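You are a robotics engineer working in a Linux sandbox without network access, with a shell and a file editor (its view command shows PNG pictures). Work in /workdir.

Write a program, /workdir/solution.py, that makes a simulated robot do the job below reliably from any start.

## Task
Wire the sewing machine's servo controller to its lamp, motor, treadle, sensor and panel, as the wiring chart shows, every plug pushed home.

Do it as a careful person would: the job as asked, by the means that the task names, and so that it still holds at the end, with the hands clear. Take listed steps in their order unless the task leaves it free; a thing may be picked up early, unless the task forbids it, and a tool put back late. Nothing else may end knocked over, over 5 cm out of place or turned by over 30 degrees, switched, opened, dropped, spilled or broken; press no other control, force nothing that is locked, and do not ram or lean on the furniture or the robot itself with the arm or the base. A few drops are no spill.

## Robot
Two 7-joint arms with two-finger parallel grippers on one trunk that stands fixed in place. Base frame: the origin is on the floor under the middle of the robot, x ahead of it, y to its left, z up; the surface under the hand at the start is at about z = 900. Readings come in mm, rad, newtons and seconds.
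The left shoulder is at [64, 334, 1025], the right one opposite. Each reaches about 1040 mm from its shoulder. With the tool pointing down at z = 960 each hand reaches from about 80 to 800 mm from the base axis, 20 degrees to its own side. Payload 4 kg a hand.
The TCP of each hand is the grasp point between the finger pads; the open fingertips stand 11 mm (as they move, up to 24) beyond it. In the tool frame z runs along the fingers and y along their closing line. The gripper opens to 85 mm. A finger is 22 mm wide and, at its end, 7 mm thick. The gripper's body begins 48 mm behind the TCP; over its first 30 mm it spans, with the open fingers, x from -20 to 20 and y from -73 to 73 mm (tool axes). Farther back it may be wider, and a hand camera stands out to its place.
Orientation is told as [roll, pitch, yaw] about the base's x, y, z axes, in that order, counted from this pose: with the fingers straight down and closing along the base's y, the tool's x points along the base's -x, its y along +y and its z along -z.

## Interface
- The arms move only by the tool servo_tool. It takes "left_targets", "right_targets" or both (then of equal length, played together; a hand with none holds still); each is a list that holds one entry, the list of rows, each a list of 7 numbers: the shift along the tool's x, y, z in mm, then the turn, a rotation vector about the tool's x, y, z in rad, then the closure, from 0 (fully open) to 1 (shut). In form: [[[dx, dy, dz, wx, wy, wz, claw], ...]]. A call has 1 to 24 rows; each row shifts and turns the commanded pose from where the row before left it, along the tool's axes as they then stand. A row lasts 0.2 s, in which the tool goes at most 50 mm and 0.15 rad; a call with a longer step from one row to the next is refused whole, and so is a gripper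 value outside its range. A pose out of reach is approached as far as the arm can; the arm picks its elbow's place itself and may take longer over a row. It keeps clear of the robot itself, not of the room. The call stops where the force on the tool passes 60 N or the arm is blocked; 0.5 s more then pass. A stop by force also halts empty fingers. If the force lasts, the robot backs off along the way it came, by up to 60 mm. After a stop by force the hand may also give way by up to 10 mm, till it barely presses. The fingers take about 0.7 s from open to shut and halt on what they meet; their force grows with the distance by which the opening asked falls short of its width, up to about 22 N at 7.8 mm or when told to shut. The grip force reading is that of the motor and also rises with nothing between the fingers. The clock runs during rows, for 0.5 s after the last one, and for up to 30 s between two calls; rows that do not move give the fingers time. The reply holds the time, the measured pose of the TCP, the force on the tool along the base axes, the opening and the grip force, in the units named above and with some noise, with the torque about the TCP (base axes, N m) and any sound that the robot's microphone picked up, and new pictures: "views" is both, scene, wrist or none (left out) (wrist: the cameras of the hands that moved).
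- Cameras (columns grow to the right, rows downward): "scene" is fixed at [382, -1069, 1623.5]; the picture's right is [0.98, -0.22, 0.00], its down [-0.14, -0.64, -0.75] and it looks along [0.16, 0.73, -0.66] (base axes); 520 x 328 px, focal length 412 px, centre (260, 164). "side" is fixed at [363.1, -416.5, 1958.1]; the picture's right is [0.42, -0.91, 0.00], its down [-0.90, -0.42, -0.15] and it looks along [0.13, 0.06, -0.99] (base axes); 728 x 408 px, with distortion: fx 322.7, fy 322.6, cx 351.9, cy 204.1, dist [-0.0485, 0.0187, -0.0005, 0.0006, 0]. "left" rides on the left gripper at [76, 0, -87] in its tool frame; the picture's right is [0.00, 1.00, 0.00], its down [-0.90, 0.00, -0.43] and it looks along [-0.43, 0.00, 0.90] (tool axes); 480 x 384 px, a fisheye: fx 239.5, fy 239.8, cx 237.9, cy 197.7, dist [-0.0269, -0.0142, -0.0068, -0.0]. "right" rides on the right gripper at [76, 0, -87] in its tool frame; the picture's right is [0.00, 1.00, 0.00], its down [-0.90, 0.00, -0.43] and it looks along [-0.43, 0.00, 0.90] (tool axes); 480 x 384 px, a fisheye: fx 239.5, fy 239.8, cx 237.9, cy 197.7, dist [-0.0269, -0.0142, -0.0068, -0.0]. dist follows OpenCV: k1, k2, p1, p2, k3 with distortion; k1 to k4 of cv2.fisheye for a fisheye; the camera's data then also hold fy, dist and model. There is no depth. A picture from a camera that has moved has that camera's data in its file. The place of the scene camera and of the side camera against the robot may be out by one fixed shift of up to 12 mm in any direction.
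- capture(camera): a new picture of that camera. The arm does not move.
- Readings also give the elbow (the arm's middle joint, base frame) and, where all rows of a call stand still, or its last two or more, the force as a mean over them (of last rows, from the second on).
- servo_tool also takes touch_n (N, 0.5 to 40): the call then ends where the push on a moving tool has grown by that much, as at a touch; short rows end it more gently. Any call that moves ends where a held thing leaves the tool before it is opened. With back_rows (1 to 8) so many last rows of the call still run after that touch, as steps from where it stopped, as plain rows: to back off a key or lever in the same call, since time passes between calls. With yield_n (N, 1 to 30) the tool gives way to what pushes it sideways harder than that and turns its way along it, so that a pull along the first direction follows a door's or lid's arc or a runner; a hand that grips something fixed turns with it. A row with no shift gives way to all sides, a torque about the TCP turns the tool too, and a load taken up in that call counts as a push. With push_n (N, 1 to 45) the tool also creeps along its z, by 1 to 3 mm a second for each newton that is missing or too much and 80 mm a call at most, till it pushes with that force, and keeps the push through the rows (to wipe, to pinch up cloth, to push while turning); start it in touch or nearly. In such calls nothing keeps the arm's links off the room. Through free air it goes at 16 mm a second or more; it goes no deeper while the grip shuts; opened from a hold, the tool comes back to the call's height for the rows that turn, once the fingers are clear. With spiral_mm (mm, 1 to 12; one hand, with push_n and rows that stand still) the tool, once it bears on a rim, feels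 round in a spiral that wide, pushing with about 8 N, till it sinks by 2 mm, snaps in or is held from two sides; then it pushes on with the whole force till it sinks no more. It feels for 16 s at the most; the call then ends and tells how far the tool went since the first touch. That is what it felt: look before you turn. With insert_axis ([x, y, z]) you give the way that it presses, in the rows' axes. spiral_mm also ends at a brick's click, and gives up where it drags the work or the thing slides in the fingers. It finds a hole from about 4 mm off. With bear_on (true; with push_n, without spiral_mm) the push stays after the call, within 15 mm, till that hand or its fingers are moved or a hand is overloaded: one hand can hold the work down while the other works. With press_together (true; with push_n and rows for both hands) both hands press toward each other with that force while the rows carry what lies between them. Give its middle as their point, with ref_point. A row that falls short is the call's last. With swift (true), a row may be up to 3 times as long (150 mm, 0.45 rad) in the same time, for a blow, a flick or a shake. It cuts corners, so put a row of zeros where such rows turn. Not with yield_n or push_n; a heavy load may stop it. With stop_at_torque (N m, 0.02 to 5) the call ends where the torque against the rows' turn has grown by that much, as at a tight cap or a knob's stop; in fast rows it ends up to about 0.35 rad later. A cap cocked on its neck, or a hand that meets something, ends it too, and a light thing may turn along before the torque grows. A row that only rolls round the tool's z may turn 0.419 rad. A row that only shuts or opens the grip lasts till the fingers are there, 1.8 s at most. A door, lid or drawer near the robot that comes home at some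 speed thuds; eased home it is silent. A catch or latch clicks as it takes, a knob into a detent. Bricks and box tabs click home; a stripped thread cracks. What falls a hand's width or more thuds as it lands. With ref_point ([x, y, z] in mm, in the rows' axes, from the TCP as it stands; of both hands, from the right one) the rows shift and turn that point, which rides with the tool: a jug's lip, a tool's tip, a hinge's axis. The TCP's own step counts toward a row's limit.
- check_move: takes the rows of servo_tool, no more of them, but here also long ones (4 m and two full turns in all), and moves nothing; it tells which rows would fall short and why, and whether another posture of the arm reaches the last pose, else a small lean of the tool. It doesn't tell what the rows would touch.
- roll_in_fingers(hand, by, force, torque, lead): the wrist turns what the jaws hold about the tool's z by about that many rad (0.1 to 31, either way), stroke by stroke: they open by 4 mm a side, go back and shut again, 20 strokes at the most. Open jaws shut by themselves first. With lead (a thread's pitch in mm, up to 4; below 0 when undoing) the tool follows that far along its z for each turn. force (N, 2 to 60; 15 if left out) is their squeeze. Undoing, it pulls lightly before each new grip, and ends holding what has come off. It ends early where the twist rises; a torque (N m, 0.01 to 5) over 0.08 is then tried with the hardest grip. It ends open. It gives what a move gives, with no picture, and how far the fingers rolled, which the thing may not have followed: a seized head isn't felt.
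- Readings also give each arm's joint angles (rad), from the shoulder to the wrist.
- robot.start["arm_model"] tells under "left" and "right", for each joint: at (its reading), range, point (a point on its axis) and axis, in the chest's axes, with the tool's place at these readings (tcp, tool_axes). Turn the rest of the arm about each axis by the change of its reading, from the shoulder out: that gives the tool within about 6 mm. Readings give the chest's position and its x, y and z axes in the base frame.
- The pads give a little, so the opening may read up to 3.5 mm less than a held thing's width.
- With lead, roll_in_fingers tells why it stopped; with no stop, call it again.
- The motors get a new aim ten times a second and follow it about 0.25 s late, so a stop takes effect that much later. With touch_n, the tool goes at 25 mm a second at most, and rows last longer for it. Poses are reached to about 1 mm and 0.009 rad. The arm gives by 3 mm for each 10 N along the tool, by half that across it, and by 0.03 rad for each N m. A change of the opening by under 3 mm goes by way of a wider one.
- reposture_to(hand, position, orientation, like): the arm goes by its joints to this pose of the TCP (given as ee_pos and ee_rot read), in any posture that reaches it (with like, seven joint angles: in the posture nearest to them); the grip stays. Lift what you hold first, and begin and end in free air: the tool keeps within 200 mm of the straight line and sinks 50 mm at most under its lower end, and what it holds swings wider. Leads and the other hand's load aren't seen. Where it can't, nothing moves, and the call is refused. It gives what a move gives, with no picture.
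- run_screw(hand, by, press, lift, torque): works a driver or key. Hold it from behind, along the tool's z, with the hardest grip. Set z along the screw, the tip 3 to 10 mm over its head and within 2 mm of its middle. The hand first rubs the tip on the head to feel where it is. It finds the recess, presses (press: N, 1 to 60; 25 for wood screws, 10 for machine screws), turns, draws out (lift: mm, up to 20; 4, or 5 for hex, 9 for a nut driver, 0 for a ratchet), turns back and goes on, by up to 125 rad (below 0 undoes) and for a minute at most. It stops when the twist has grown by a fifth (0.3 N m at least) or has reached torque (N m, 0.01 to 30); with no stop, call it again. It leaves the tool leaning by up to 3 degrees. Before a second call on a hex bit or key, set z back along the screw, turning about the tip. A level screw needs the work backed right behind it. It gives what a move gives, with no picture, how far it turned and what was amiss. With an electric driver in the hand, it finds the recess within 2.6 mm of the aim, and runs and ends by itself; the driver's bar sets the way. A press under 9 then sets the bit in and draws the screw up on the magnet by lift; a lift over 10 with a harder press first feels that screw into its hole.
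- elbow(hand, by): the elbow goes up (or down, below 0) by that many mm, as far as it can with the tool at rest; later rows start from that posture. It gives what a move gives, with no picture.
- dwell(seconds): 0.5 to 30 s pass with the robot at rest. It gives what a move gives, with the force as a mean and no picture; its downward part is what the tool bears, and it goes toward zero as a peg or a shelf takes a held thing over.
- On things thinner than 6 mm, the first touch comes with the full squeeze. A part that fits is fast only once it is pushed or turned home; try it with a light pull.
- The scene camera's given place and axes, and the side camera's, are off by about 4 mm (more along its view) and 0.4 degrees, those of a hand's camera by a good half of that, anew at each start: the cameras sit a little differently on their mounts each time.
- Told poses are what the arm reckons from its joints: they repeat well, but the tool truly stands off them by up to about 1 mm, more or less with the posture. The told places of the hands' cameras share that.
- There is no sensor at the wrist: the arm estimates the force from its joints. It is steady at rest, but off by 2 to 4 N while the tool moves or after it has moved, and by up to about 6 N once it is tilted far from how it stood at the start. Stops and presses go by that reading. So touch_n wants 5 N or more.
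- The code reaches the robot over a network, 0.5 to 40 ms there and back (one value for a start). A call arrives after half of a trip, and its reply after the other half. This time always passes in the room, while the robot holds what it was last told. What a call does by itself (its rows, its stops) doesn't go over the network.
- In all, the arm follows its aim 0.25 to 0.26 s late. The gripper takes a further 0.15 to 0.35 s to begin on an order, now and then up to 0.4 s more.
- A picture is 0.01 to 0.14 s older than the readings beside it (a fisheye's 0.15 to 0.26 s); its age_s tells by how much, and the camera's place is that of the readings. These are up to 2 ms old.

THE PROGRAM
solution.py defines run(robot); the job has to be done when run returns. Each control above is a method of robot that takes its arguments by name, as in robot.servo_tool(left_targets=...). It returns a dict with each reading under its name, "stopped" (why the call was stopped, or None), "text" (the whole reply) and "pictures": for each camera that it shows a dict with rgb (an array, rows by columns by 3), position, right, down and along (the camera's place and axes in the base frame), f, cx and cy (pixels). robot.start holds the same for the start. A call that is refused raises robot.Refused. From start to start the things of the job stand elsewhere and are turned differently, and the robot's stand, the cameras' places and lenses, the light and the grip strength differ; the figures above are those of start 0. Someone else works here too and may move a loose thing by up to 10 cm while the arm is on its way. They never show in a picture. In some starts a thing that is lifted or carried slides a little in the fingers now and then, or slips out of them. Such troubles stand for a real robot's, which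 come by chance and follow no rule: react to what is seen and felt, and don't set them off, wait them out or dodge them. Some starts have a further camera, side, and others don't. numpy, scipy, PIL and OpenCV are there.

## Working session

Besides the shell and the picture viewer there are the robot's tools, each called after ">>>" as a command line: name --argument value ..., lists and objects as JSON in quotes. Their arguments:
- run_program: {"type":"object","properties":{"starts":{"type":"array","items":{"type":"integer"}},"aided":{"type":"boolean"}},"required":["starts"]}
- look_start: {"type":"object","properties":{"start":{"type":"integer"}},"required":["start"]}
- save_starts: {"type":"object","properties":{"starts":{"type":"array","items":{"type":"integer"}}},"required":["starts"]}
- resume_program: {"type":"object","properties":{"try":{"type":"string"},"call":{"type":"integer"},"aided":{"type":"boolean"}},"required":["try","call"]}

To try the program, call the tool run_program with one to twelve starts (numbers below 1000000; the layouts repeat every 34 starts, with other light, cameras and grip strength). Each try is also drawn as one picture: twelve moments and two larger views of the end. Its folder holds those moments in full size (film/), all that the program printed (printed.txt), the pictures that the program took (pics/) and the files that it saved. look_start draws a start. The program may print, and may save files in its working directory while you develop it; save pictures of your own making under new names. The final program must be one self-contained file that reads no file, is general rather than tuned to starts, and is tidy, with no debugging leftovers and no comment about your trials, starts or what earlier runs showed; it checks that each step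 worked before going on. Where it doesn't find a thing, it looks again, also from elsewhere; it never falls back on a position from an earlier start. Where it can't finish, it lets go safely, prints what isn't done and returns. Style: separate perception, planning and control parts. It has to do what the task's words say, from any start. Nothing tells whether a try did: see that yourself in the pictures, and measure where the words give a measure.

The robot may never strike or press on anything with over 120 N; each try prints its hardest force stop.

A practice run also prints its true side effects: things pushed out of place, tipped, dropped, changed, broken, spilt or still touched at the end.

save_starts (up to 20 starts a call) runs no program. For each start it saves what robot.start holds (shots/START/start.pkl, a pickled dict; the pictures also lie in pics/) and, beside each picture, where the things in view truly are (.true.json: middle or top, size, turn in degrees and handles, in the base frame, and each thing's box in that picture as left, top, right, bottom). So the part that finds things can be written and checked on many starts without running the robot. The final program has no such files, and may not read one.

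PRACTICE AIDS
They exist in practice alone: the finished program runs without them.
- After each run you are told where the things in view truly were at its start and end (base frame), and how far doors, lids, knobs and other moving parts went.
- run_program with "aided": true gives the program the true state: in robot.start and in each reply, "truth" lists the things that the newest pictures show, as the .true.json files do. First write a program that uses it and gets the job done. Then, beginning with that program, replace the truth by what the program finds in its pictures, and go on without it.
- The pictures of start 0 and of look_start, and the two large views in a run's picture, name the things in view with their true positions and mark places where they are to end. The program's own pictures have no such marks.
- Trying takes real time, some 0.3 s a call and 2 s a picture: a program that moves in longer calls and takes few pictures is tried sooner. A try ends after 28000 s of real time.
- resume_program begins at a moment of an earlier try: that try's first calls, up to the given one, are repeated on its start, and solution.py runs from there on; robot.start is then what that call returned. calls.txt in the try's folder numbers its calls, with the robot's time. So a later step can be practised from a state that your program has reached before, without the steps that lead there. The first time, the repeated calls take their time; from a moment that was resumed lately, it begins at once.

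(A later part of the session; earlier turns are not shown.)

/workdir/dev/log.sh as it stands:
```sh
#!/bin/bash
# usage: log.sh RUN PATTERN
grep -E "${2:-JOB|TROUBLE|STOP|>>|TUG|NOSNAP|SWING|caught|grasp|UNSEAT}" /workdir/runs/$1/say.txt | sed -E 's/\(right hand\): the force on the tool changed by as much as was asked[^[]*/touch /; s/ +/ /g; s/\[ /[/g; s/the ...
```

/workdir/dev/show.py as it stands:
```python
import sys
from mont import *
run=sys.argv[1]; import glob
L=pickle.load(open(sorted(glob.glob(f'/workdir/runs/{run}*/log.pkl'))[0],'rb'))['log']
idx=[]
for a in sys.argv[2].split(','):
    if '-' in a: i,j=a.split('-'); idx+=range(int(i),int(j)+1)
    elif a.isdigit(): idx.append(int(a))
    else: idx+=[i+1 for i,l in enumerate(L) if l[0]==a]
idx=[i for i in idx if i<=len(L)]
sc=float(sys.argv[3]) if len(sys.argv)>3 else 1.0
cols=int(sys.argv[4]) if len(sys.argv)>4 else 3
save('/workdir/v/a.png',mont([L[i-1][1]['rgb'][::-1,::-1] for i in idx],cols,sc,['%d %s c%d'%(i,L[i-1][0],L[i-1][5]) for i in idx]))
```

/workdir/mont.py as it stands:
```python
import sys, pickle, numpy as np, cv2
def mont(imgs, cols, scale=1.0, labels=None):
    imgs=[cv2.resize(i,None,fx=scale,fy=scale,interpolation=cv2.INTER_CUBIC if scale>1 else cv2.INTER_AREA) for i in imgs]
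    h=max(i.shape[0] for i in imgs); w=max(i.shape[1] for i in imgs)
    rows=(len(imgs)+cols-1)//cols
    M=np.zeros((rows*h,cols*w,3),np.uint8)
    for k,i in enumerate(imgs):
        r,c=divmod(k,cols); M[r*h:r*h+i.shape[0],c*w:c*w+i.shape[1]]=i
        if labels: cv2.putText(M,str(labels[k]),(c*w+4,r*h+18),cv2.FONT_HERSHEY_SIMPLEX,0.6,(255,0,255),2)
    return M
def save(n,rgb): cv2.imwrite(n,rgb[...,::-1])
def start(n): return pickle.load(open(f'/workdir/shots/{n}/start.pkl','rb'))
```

```bash
cd /workdir; for s in 0 1 2 4 9; do echo "== $s"; dev/log.sh 014_start$s "TROUBLE|>>|TUG|NOSNAP|SWING|UNSEAT|REFUSED|PULL" | sed -E 's/stopped in row [0-9]+ //; s/entry.*grip/grip/; s/the //; s/ plug//' | cut -c1-125 | grep -v "has to be dragged"; done
```

```text
== 0
[26 #2] SWING 0.06080524998032763
[73 #16] TROUBLE practice: let go in air
[309 #53] TROUBLE practice: let go in air
[408 #71] >> heard: thud
[408 #71] TROUBLE practice: let go in air
[544 #94] UNSEATED port 3
[559 #94] >> heard: pop
[561 #94] PULL port 3 0.0/3 0.0/5 0.1/9 0.1/10 0.6/10 1.6/10 2.7/9 5.4/5 7.4/5 7.5/6 9.9/2* 9.9/2 10.8/2 11.9/2
[572 #95] UNSEATED port 4
[588 #95] >> heard: pop
[589 #95] PULL port 4 0.1/2 0.1/2 0.0/4 0.2/8 1.4/8 1.4/7 2.4/7 3.6/6 3.7/6 6.8/1 8.3/1 8.4/1 10.6/-1* 10.8/-1
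[605 #98] TROUBLE a had come out
[616 #100] UNSEATED port 1
[631 #100] >> heard: pop
[633 #100] PULL port 1 -0.0/4 -0.0/4 0.0/6 0.1/7 0.1/7 0.4/9 2.0/9 2.3/8 2.7/8 3.5/8 5.5/4 8.8/0* 10.4/0 11.3/0
[649 #104] TROUBLE a had come out
== 1
[4 #0] REFUSED posture [313.9 -443.6 1183.2] [420. -320. 1180.]
[78 #16] TROUBLE practice: let go in air
[105 #21] TROUBLE practice: let go in air
[251 #44] TROUBLE practice: let go in air
[274 #49] TROUBLE practice: let go in air
[423 #73] TROUBLE practice: let go in air
[483 #84] TROUBLE fingers did not shut on the red's sides alone
[519 #91] TROUBLE practice: let go in air
[556 #97] TROUBLE practice: let go in air
[558 #97] >> heard: thud
[573 #101] TROUBLE fingers did not shut on the blue's sides alone
[671 #119] TROUBLE fingers did not shut on the blue's sides alone
[694 #124] TROUBLE fingers did not shut on the blue's sides alone
[722 #129] TROUBLE fingers did not shut on the blue's sides alone
[745 #134] TROUBLE fingers did not shut on the blue's sides alone
[765 #139] TROUBLE fingers did not shut on the blue's sides alone
[786 #144] TROUBLE fingers did not shut on the blue's sides alone
[807 #149] TROUBLE fingers did not shut on the blue's sides alone
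[828 #154] TROUBLE fingers did not shut on the blue's sides alone
[831 #154] TROUBLE in put_down touch 
[842 #159] TUG 565 grip [-8. 0.7 0. ] skew 2.8 exit [] merit -3.1
[878 #164] TROUBLE fingers did not shut on the blue's sides alone
[899 #169] TROUBLE fingers did not shut on the blue's sides alone
[909 #170] >> heard: thud
[953 #178] UNSEATED port 2
[968 #178] >> heard: pop
[971 #178] PULL port 2 -0.0/2 0.0/4 0.0/6 0.0/6 0.4/8 0.4/8 1.2/9 1.4/11 3.4/10 6.1/4 8.9/0* 8.9/0 9.7/1 11.1/2
[984 #180] UNSEATED port 4
[1001 #180] >> heard: pop
[1001 #180] PULL port 4 -0.0/3 -0.0/2 -0.1/4 -0.0/7 -0.0/10 0.1/9 1.5/8 2.4/9 2.5/8 3.5/9 6.8/5 7.2/4 8.1/5 10.4/2*
[1018 #182] UNSEATED sensor
[1035 #182] >> heard: pop
[1035 #182] PULL sensor 0.1/1 0.0/2 0.1/5 0.0/7 0.0/7 0.6/8 1.9/8 2.0/8 3.1/8 3.2/8 7.3/3 7.9/4 8.8/4 10.7/2*
[1047 #184] TROUBLE a had come out
[1061 #187] UNSEATED port 3
[1078 #187] >> heard: pop
[1079 #187] PULL port 3 0.0/2 0.1/4 0.0/6 0.0/6 0.4/8 1.0/8 1.4/9 2.9/9 3.0/9 6.7/5 8.1/4 8.2/4 11.3/1* 11.8/0
[1095 #190] TROUBLE a had come out
[1104 #191] UNSEATED motor
[1121 #191] >> heard: pop
[1125 #191] PULL motor 0.0/-0 0.1/2 0.0/5 0.0/7 0.1/8 1.0/8 1.6/8 2.3/9 2.7/10 3.7/10 8.7/-1* 8.5/-0 10.3/0 11.7/-0
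[1146 #196] TROUBLE a had come out
[1154 #197] UNSEATED lamp
[1167 #197] >> heard: pop
[1172 #197] PULL lamp -0.0/2 -0.1/4 0.1/7 0.1/7 0.8/7 1.7/6 2.9/7 7.8/-1* 8.0/-2 8.2/-1 9.7/-2 10.5/-2 11.7/-2 11.6/-2
[1195 #202] TROUBLE a had come out
== 2
[233 #41] TROUBLE practice: let go in air
[246 #45] TROUBLE blue is not where it was
[489 #84] TROUBLE touch 
[528 #90] TROUBLE practice: let go in air
[558 #96] TROUBLE practice: let go in air
[588 #102] TROUBLE practice: let go in air
[617 #107] TROUBLE touch 
[640 #112] TUG 888 grip [-77. 0. 0.8] skew -0.0 exit [] merit -1.8
[646 #112] TROUBLE fingers missed the blue
[678 #117] TROUBLE practice: let go in air
[701 #122] TROUBLE blue has slid in the fingers
[744 #129] TROUBLE touch 
[764 #134] TUG 344 grip [-65. 0. 1.6] skew -0.0 exit [] merit -1.5
[770 #134] TROUBLE fingers missed the blue
[801 #139] >> heard: pop
[818 #141] UNSEATED lamp
[828 #141] >> heard: pop
[835 #141] PULL lamp -0.0/2 -0.0/2 0.6/4 1.7/3 4.0/1* 5.2/-2 4.8/-3 4.8/-1 5.1/-0 5.9/1 7.5/0 8.9/-0 9.7/-1 9.6/-1
[851 #143] UNSEATED port 1
[852 #144] UNSEATED port 3
[866 #144] >> heard: pop
[869 #144] PULL port 3 0.1/1 0.1/4 -0.0/7 0.0/7 0.6/9 0.8/10 1.0/10 4.5/5 5.8/4 6.8/3 9.0/1* 9.0/0 10.2/0 11.0/1
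[879 #145] UNSEATED port 5
[892 #145] >> heard: pop
[895 #145] PULL port 5 0.0/4 0.0/4 0.1/7 0.0/8 0.0/8 0.5/10 0.6/10 1.5/11 4.6/4 7.2/2* 8.6/2 8.5/2 9.6/2 10.7/1
[910 #148] UNSEATED panel
[922 #148] >> heard: pop
[926 #148] PULL panel 0.0/0 -0.0/2 0.2/5 0.2/5 0.7/6 1.2/7 1.9/7 5.3/1 7.9/-3* 8.0/-3 9.2/-3 10.1/-3 11.1/-3 11.8/-3
[939 #149] TROUBLE a had come out
[966 #159] TROUBLE there is no room for hand at the yellow
[991 #166] TROUBLE yellow is not where it was
[1019 #173] TROUBLE yellow is not where it was
[1034 #177] TROUBLE yellow is not where it was
[1059 #184] TROUBLE yellow is not where it was
[1089 #191] TROUBLE yellow is not where it was
[1104 #195] TROUBLE yellow is not where it was
[1131 #202] TROUBLE yellow is not where it was
[1161 #209] TROUBLE yellow is not where it was
[1194 #216] TROUBLE yellow is not where it was
[1210 #220] TROUBLE yellow is not where it was
[1231 #225] TROUBLE yellow is not where it was
[1260 #232] TROUBLE yellow is not where it was
[1290 #239] TROUBLE yellow is not where it was
[1306 #243] TROUBLE yellow is not where it was
[1333 #250] TROUBLE yellow is not where it was
[1363 #257] TROUBLE yellow is not where it was
== 4
[106 #22] TROUBLE practice: let go in air
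[260 #46] TROUBLE practice: let go in air
[409 #70] TROUBLE practice: let go in air
[434 #75] TROUBLE practice: let go in air
[564 #96] UNSEATED port 2
[580 #96] >> heard: pop
[582 #96] PULL port 2 -0.0/3 0.0/7 0.0/7 -0.0/9 1.0/9 1.8/9 2.6/10 3.3/9 5.0/5 8.8/-0* 9.3/-2 10.5/-2 11.5/-3 11.5/-3
[596 #98] UNSEATED port 4
[611 #98] >> heard: pop
[612 #98] PULL port 4 -0.0/3 -0.1/4 -0.1/4 -0.0/6 0.7/8 1.4/8 2.4/8 3.1/9 6.5/6 6.8/5 8.2/4 8.4/4 11.0/1* 10.9/0
[624 #99] UNSEATED port 3
[638 #99] >> heard: pop
[640 #99] PULL port 3 -0.0/2 0.1/4 -0.0/6 -0.1/8 -0.1/8 0.3/11 1.9/11 2.0/11 6.1/7 7.2/7 7.8/7 9.4/6* 11.1/4 11.2/4
[656 #102] TROUBLE a had come out
[666 #103] UNSEATED lamp
[680 #103] >> heard: pop
[683 #103] PULL lamp 0.0/4 0.0/3 0.0/5 -0.0/7 0.2/8 1.8/7 2.0/8 2.6/9 2.9/9 8.7/1* 8.7/1 9.8/-0 11.0/-1 11.8/-0
[706 #108] TROUBLE a had come out
== 9
[3 #0] REFUSED posture [270.1 -371.5 1200.9] [420. -320. 1180.]
[72 #16] TROUBLE practice: let go in air
[136 #27] TROUBLE practice: let go in air
[267 #50] TROUBLE practice: let go in air
[537 #91] UNSEATED lamp
[551 #91] >> heard: pop
[554 #91] PULL lamp -0.0/2 0.0/4 0.0/4 0.0/6 0.3/8 0.7/8 1.6/8 1.9/8 5.5/4 8.3/0* 8.3/0 9.3/0 10.3/0 11.3/1
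[571 #93] UNSEATED port 1
[587 #93] >> heard: pop
[589 #93] PULL port 1 -0.0/3 -0.0/2 0.0/5 0.0/7 0.1/8 0.1/8 1.1/8 2.3/8 3.1/9 3.2/8 7.4/2 8.5/2* 10.2/1 11.1/1
[604 #95] UNSEATED port 4
[621 #95] >> heard: pop
[621 #95] PULL port 4 -0.0/3 -0.1/4 -0.1/4 -0.0/7 0.1/8 1.2/8 1.3/8 3.0/9 3.0/9 6.7/4 7.0/3 8.1/3 8.6/3 10.7/2*
[640 #98] TROUBLE a had come out
[653 #101] UNSEATED port 5
[668 #101] >> heard: pop
[671 #101] PULL port 5 -0.0/3 -0.0/2 0.0/4 -0.0/6 0.0/9 0.9/10 1.0/10 2.2/10 3.3/10 8.6/0* 9.1/0 10.0/0 10.9/0 12.1/0
[686 #102] UNSEATED port 3
[702 #102] >> heard: pop
[703 #102] PULL port 3 0.1/2 0.1/4 0.1/4 0.0/6 0.2/9 0.7/10 1.5/10 2.2/10 2.9/10 5.6/5 7.6/4 7.8/4 10.1/3* 11.0/2
[720 #105] TROUBLE a had come out
[734 #109] UNSEATED treadle
[751 #109] >> heard: pop
[752 #109] PULL treadle 0.0/-0 -0.0/2 0.0/5 -0.0/7 -0.0/7 0.4/9 0.8/9 2.4/9 2.8/9 6.9/3 7.0/3 7.4/3 9.8/2* 11.4/1
[766 #111] UNSEATED panel
[780 #111] >> heard: pop
[783 #111] PULL panel 0.0/0 -0.0/2 0.0/5 0.0/5 1.2/5 2.1/6 2.7/6 2.8/6 5.8/0 8.0/-2* 9.0/-3 9.6/-2 9.7/-2 10.7/-2
[798 #112] TROUBLE a had come out
[808 #114] UNSEATED port 2
[823 #114] >> heard: pop
[827 #114] PULL port 2 0.0/0 -0.0/2 -0.0/4 0.0/7 0.0/7 0.8/8 1.2/8 2.4/9 2.6/9 3.8/9 8.4/-0* 8.8/0 10.0/0 11.1/-0
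[845 #118] TROUBLE a had come out
```

```bash
cd /workdir && export PYTHONPATH=/workdir/dev:$PYTHONPATH && awk '$0 ~ /#(8[0-9]|9[0-9]|10[01]|11[5-9]|12[0-4]|15[5-9]|16[0-9]|17[0-5])\]/' runs/014_start1/say.txt | grep -E "JOB|hover|shut|grip |TROUB|socket|push" | sed -E 's/ +/ /g; s/\[ /[/g' | cut -c1-130 | head -60; python dev/show.py 014_start1 83,84,100,101,118,119,159,164,169,170,173,174 0.66 4
```

```text
[466 #80] JOB red port 2 [171.6 184.4] -2
[474 #83] hover [171.9 184.9 -39.5] [0. 0. -4.1] 0.97 [0.96, 1.0, 0.98]
[474 #83] grasp 4528 entry [-45. 0. 3.7] grip [-3. 0. 3.7] skew 0.0 exit [62] merit 3.3
[483 #84] shut 2.9 [-0.4 1.1 -0.8] [-0.1 -0.3 0.5]
[483 #84] TROUBLE the fingers did not shut on the red plug's sides alone
[493 #86] JOB red motor [166.6 244.2] -5
[499 #89] hover [166.8 245. -39.4] [-0. -0.6 -4.3] 1.0 [0.99, 1.0, 1.0]
[499 #89] grasp 1245 entry [-21. -0. 3.8] grip [-3. -0. 3.6] skew 0.0 exit [44] merit 4.1
[506 #90] shut 18.7 [-0.3 2. 0.4] [-0.3 -0.5 0.2]
[512 #91] grip 18.7 [0.5 -0. -0.5] [0. -0.7 0.1] 0.97
[519 #91] TROUBLE practice: let go in the air
[524 #92] JOB blue panel [94.9 -257.3] -69
[534 #95] hover [93.8 -258.9 -39.1] [-0.1 0.1 -69.4] 0.79 [1.0, 0.89, 0.82]
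[534 #95] grasp 3464 entry [-3. -8. 16.] grip [-3. -0. 3.5] skew 0.0 sweeps exit [] merit 3.2
[545 #96] shut 19.1 [-0.8 0.3 1.2] [-0.4 -0.3 0.1]
[548 #97] grip 19.1 [7.7 0.1 0.5] [0.1 8.5 -0.1] 0.98
[556 #97] TROUBLE practice: let go in the air
[561 #98] JOB blue panel [91.5 -303. ] -74
[566 #101] hover [92.9 -302.9 -37.7] [91.1 0.8 -74.8] 1.0 [0.61, 0.71, 0.62]
[566 #101] grasp 2306 entry [-3. 0.7 -0. ] grip [-3. 0.7 -0. ] skew 0.0 exit [] merit 6.0
[573 #101] shut 15.8 [0.7 -0.5 1.4] [0.2 -0. -0.1]
[573 #101] TROUBLE the fingers did not shut on the blue plug's sides alone
[642 #115] grip 19.1 [0.1 -0.1 -0.2] [0.1 -0.9 -0.3] 1.0
[642 #115] socket [0. 0.6 0.5] 0.98
[649 #115] push 6.4/5 1.5/10 -0.3/10* -0.3/16 [-15.7 -2.8 1.7] [0.3 0.5 -0.1] 
[655 #116] JOB blue panel [135.8 -292.9] -61
[665 #119] hover [137. -293.6 -39.1] [90.5 -0.5 -63.3] 1.0 [0.61, 0.71, 0.58]
[665 #119] grasp 1689 entry [-8. 0.7 -0. ] grip [-8. 0.7 -0. ] skew 0.0 exit [] merit 5.0
[671 #119] shut 15.8 [0.1 0.3 0.5] [0.4 -0.8 -0.5]
[671 #119] TROUBLE the fingers did not shut on the blue plug's sides alone
[680 #121] JOB blue panel [192.7 -296.6] -66
[687 #124] hover [194.2 -297.2 -38.2] [90.9 -0.2 -70.7] 1.0 [0.66, 0.68, 0.6]
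[687 #124] grasp 1053 entry [-3. 0.7 -0. ] grip [-3. 0.7 -0. ] skew 0.3 exit [] merit 4.2
[694 #124] shut 15.8 [0.2 0. 0.4] [0.4 0. -0.7]
[694 #124] TROUBLE the fingers did not shut on the blue plug's sides alone
[837 #156] JOB blue panel [132.8 -291.2] -39
[842 #159] hover [132.6 -290.3 -38.2] [89.9 -0.7 -35.4] 1.0 [0.6, 0.69, 0.56]
[842 #159] TUG 565 entry [-8. 0.7 0. ] grip [-8. 0.7 0. ] skew 2.8 exit [] merit -3.1
[852 #159] shut 15.8 [-0.9 -0.5 1.6] [0.1 -0.8 -0.1]
[852 #159] TROUBLE the blue plug has to be dragged into the open
[865 #161] JOB blue panel [174.2 -313. ] -68
[870 #164] hover [176.5 -313.4 -37.7] [91.3 -0.1 -71.5] 1.0 [0.64, 0.72, 0.57]
[870 #164] grasp 1110 entry [-3. 0.7 -0. ] grip [-3. 0.7 -0. ] skew -0.3 exit [] merit 4.2
[878 #164] shut 15.8 [0.5 -0.1 1.6] [0.5 -0.1 0.7]
[878 #164] TROUBLE the fingers did not shut on the blue plug's sides alone
[886 #166] JOB blue panel [124.3 -285.5] -42
[892 #169] hover [124.5 -284.3 -37.9] [89.7 -0.1 -38.8] 1.0 [0.6, 0.66, 0.6]
[892 #169] grasp 1749 entry [-3. 0.7 0. ] grip [-3. 0.7 0. ] skew 0.0 exit [] merit 6.0
[899 #169] shut 15.8 [1. 1. 0.5] [-0.3 0.2 0. ]
[899 #169] TROUBLE the fingers did not shut on the blue plug's sides alone
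[909 #171] JOB blue panel [99.3 -292.8] -105
[916 #174] hover [103.7 -290.3 -30.9] [1.9 36.3 -76. ] 0.76 [0.68, 0.74]
[916 #174] grasp 2542 entry [-8.4 0. 0.6] grip [-8.4 0. 0.6] skew -0.3 exit [] merit 3.2
[923 #174] shut 18.7 [-0.5 0.4 1. ] [0.2 0. 0.2]
[925 #175] grip 18.7 [3.9 0.2 -1.2] [-0.4 -5.3 -0.2] 1.0
```

View /workdir/v/a.png

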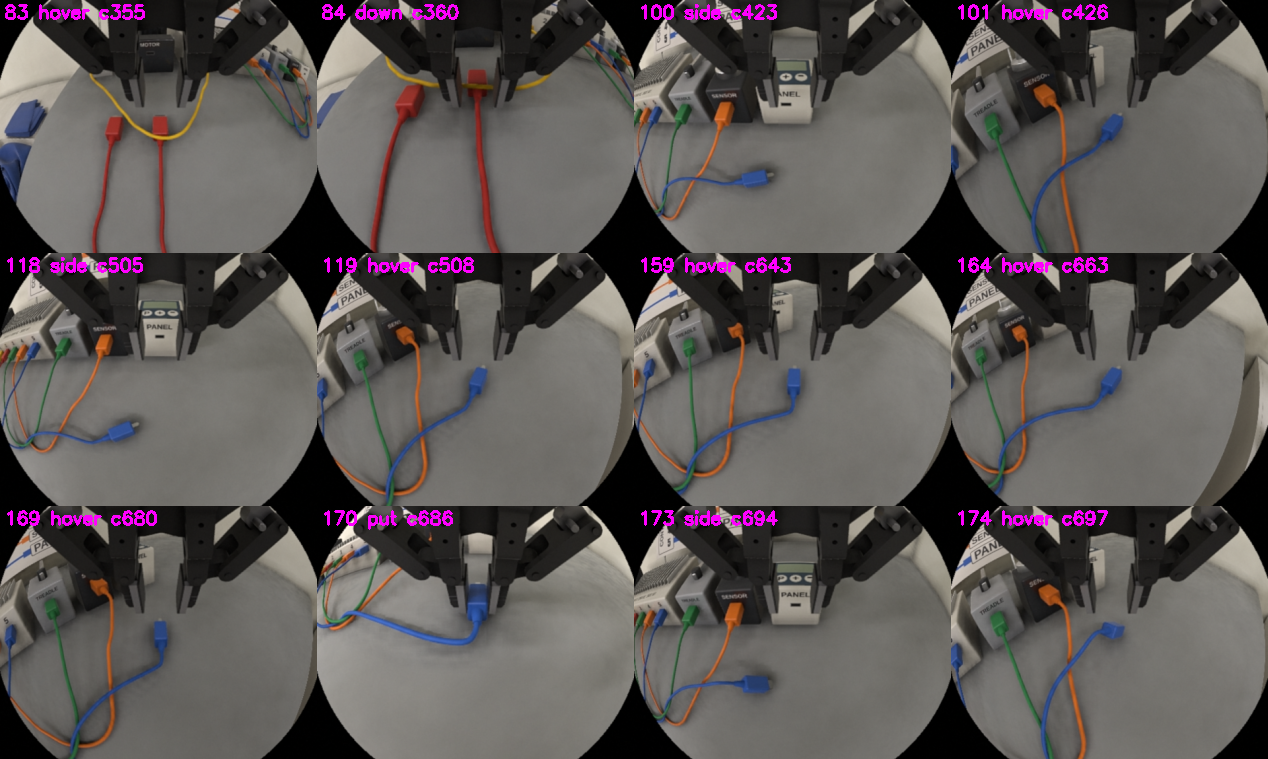

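```bash
cd /workdir && export PYTHONPATH=/workdir/dev:$PYTHONPATH && awk '$0 ~ /#(8[0-9]|9[0-9]|1[0-6][0-9])\]/' runs/014_start2/say.txt | grep -E "JOB|hover|shut|STOP|TROUB|grasp|pop" | sed -E 's/\(right hand\): the force on the tool changed by as much as was asked[^[]*/touch /; s/ +/ /g; s/\[ /[/g' | cut -c1-120 | awk 'NR<=66' | tail -42; python dev/show.py 014_start2 103,106,108,111,113,118,123,127,130,135,138,139,140,153,159,166 0.66 4
```

```text
[607 #106] shut 19.2 [0.8 0.1 0.7] [-0.5 -0.6 -0.3]
[617 #107] STOP c470 stopped in row 2 touch [552.9 -571.2 969.7] [-0.3 6.7 0.6] 19.2
[617 #107] TROUBLE the right arm: stopped in row 2 touch 
[634 #109] JOB blue panel [232.1 -191.9] -37
[640 #112] hover [232.6 -191.8 -39.8] [0.4 0.3 -36.6] 1.0 [0.94, 1.0, 1.0]
[646 #112] shut 0.0 [-0.7 0.3 0.6] [0.2 0.7 -0.4]
[646 #112] TROUBLE the fingers missed the blue plug
[656 #113] JOB blue panel [232. -192.3] -37
[664 #116] hover [232.8 -192. -40. ] [0.6 0.1 -36.8] 1.0 [0.97, 1.0, 1.0]
[664 #116] grasp 848 entry [-8. 0. 1.4] grip [-8. 0. 1.4] skew 0.0 exit [] merit 5.0
[670 #116] shut 19.2 [-0.2 1.4 1.9] [-0.2 -1.3 -0.6]
[678 #117] TROUBLE practice: let go in the air
[684 #118] JOB blue panel [245.8 -201.7] -51
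[692 #121] hover [245.9 -201.9 -39.5] [0.3 0.2 -51.3] 1.0 [0.97, 1.0, 1.0]
[692 #121] grasp 513 entry [-8. 0. 0.9] grip [-8. 0. 0.9] skew 0.6 exit [] merit 1.4
[698 #121] shut 19.2 [-1.2 0.4 1.3] [-0.2 0.1 -0.4]
[701 #122] TROUBLE the blue plug has slid in the fingers
[718 #124] JOB blue panel [186. -211.7] -9
[722 #127] hover [185.6 -211.3 -40. ] [-0.3 -0.1 -9.4] 1.0 [1.0, 1.0, 1.0]
[722 #127] grasp 1156 entry [-8. -0.1 16. ] grip [-8. -0. 4.2] skew 0.0 sweeps exit [] merit 2.5
[732 #128] shut 18.7 [-1.6 0.3 1.1] [-0.1 0.2 0.5]
[744 #129] STOP c566 stopped in row 3 touch [552.6 -576.7 967.3] [-0.2 4.8 -0.3] 18.7
[744 #129] TROUBLE the right arm: stopped in row 3 touch 
[759 #131] JOB blue panel [191.6 -253.4] -34
[764 #134] hover [192.1 -253.9 -40.1] [0.2 -0.1 -34.1] 1.0 [0.97, 1.0, 1.0]
[770 #134] shut 0.0 [-1.5 0.1 0.9] [0.3 -0.1 0. ]
[770 #134] TROUBLE the fingers missed the blue plug
[778 #135] JOB blue panel [191.5 -253.4] -34
[785 #138] hover [192.5 -254. -39.4] [0.5 0.1 -34.4] 1.0 [0.97, 1.0, 1.0]
[785 #138] grasp 308 entry [-3. 0. 0.8] grip [-3. 0. 0.8] skew 0.3 exit [] merit 4.2
[791 #138] shut 19.2 [-0.8 -0.5 2.9] [0. -0.7 0.3]
[801 #139] >> heard: pop
[825 #141] shut 19.2 [-0.4 5.4 0. ] [-2. 5.2 1.1]
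[828 #141] >> heard: pop
[859 #144] shut 19.2 [-0.8 3.1 0. ] [-0. 1.7 1.2]
[866 #144] >> heard: pop
[885 #145] shut 19.2 [-3. -1.8 1.3] [-0.8 -3. 0.5]
[892 #145] >> heard: pop
[916 #148] shut 19.2 [1.1 -1.7 -0.2] [0.5 -1.6 0.7]
[922 #148] >> heard: pop
[939 #149] TROUBLE a plug had come out
[958 #156] JOB yellow port 1 [14.2 32.7] 63
```

View /workdir/v/a.png

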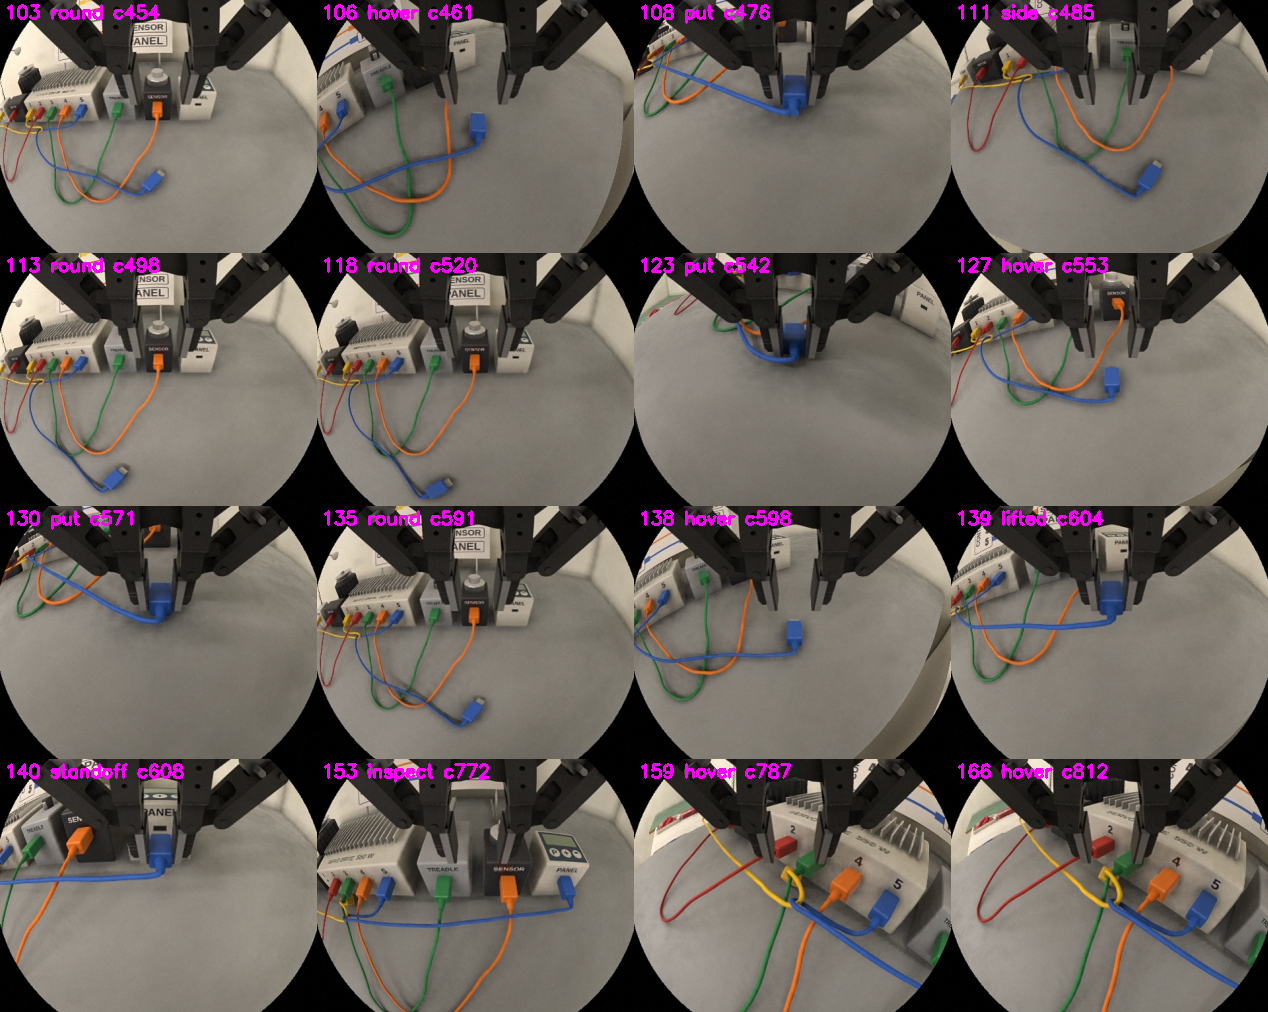

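```bash
cd /workdir && export PYTHONPATH=/workdir/dev:$PYTHONPATH && awk '$0 ~ /#([3-8][0-9])\]/' runs/014_start2/say.txt | grep -E "JOB|hover|STOP|TROUB|grasp|pop" | sed -E 's/\(right hand\): the force on the tool changed by as much as was asked[^[]*/touch /; s/ +/ /g; s/\[ /[/g' | cut -c1-110 | head -32; python dev/show.py 014_start2 7,36,39,41,42,45,46,49,53,56,60,63 0.66 4
```

```text
[165 #30] JOB orange sensor [70.4 -284.9] -47
[175 #33] hover [69.4 -285.9 -39.9] [0.1 0. -46.9] 1.0 [1.0, 0.94, 1.0]
[175 #33] grasp 283 entry [-3. 0. 1.3] grip [-3. 0. 1.3] skew 0.0 exit [] merit 6.0
[205 #36] JOB blue panel [45.4 5.3] -3
[213 #39] hover [44.1 7. -39.6] [0.4 -0. 0.1] 1.0 [1.0, 1.0, 1.0]
[213 #39] grasp 10598 entry [-8. 8.1 15.9] grip [-8. 0. 3.9] skew 0.0 sweeps exit [42] merit 2.2
[233 #41] TROUBLE practice: let go in the air
[238 #42] JOB blue panel [41.6 -33.5] -5
[246 #45] hover [41.6 -33.5 -39.3] [-0. -0. -5.] 0.0 []
[246 #45] TROUBLE the blue plug is not where it was
[260 #49] JOB blue port 5 [44.1 67.1] 0
[268 #52] hover [44.3 67.7 -39.2] [-0.4 -0.3 0.3] 1.0 [0.99, 0.94, 1.0]
[268 #52] grasp 4172 entry [-3. -0. 0.7] grip [-3. -0. 0.7] skew 0.0 exit [] merit 6.0
[300 #55] JOB yellow port 1 [126.4 88.1] 58
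[308 #58] hover [126.8 87.6 -39.6] [-0.8 0.1 58.2] 1.0 [1.0, 0.97, 1.0]
[308 #58] grasp 3993 entry [-3. -0. 1.] grip [-3. -0. 1.] skew 0.0 exit [] merit 6.0
[339 #61] JOB red port 2 [41.3 259.1] 29
[346 #64] hover [41. 260.8 -39.6] [0.1 -0.2 27.4] 1.0 [0.99, 1.0, 1.0]
[346 #64] grasp 2704 entry [-3. 0. 1.] grip [-3. 0. 1.] skew 0.0 exit [] merit 6.0
[382 #67] JOB red motor [68.3 309.6] 47
[390 #70] hover [69.2 310.3 -39.3] [-0.3 0.2 47. ] 1.0 [0.98, 0.95, 1.0]
[390 #70] grasp 194 entry [-3. -0. 0.7] grip [-3. -0. 0.7] skew 0.0 exit [] merit 6.0
[420 #73] JOB yellow lamp [151.5 142.8] 33
[426 #76] hover [152.5 141.8 -38.9] [-0.1 0.4 32.4] 1.0 [0.94, 1.0, 1.0]
[426 #76] grasp 1684 entry [-3.1 -0. 16. ] grip [-3. -0. 3.5] skew 0.0 sweeps exit [] merit 3.5
[460 #80] JOB blue panel [72.9 -119.5] 2
[468 #83] hover [84.8 -120.5 -39. ] [0.3 0.1 -42.2] 0.85 [0.96, 0.92, 0.85]
[468 #83] grasp 3300 entry [-3. 0. 0.7] grip [-3. 0. 0.7] skew 0.0 exit [] merit 6.0
[489 #84] STOP c378 stopped in row 3 touch [571.8 -557.9 968.6] [-0.6 4.5 0. ] 18.7
[489 #84] TROUBLE the right arm: stopped in row 3 touch 
[509 #86] JOB blue panel [121. -120.5] 3
[514 #89] hover [121.3 -120.4 -39.2] [1. 0.7 4.2] 0.94 [0.85, 0.97, 0.96]
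```

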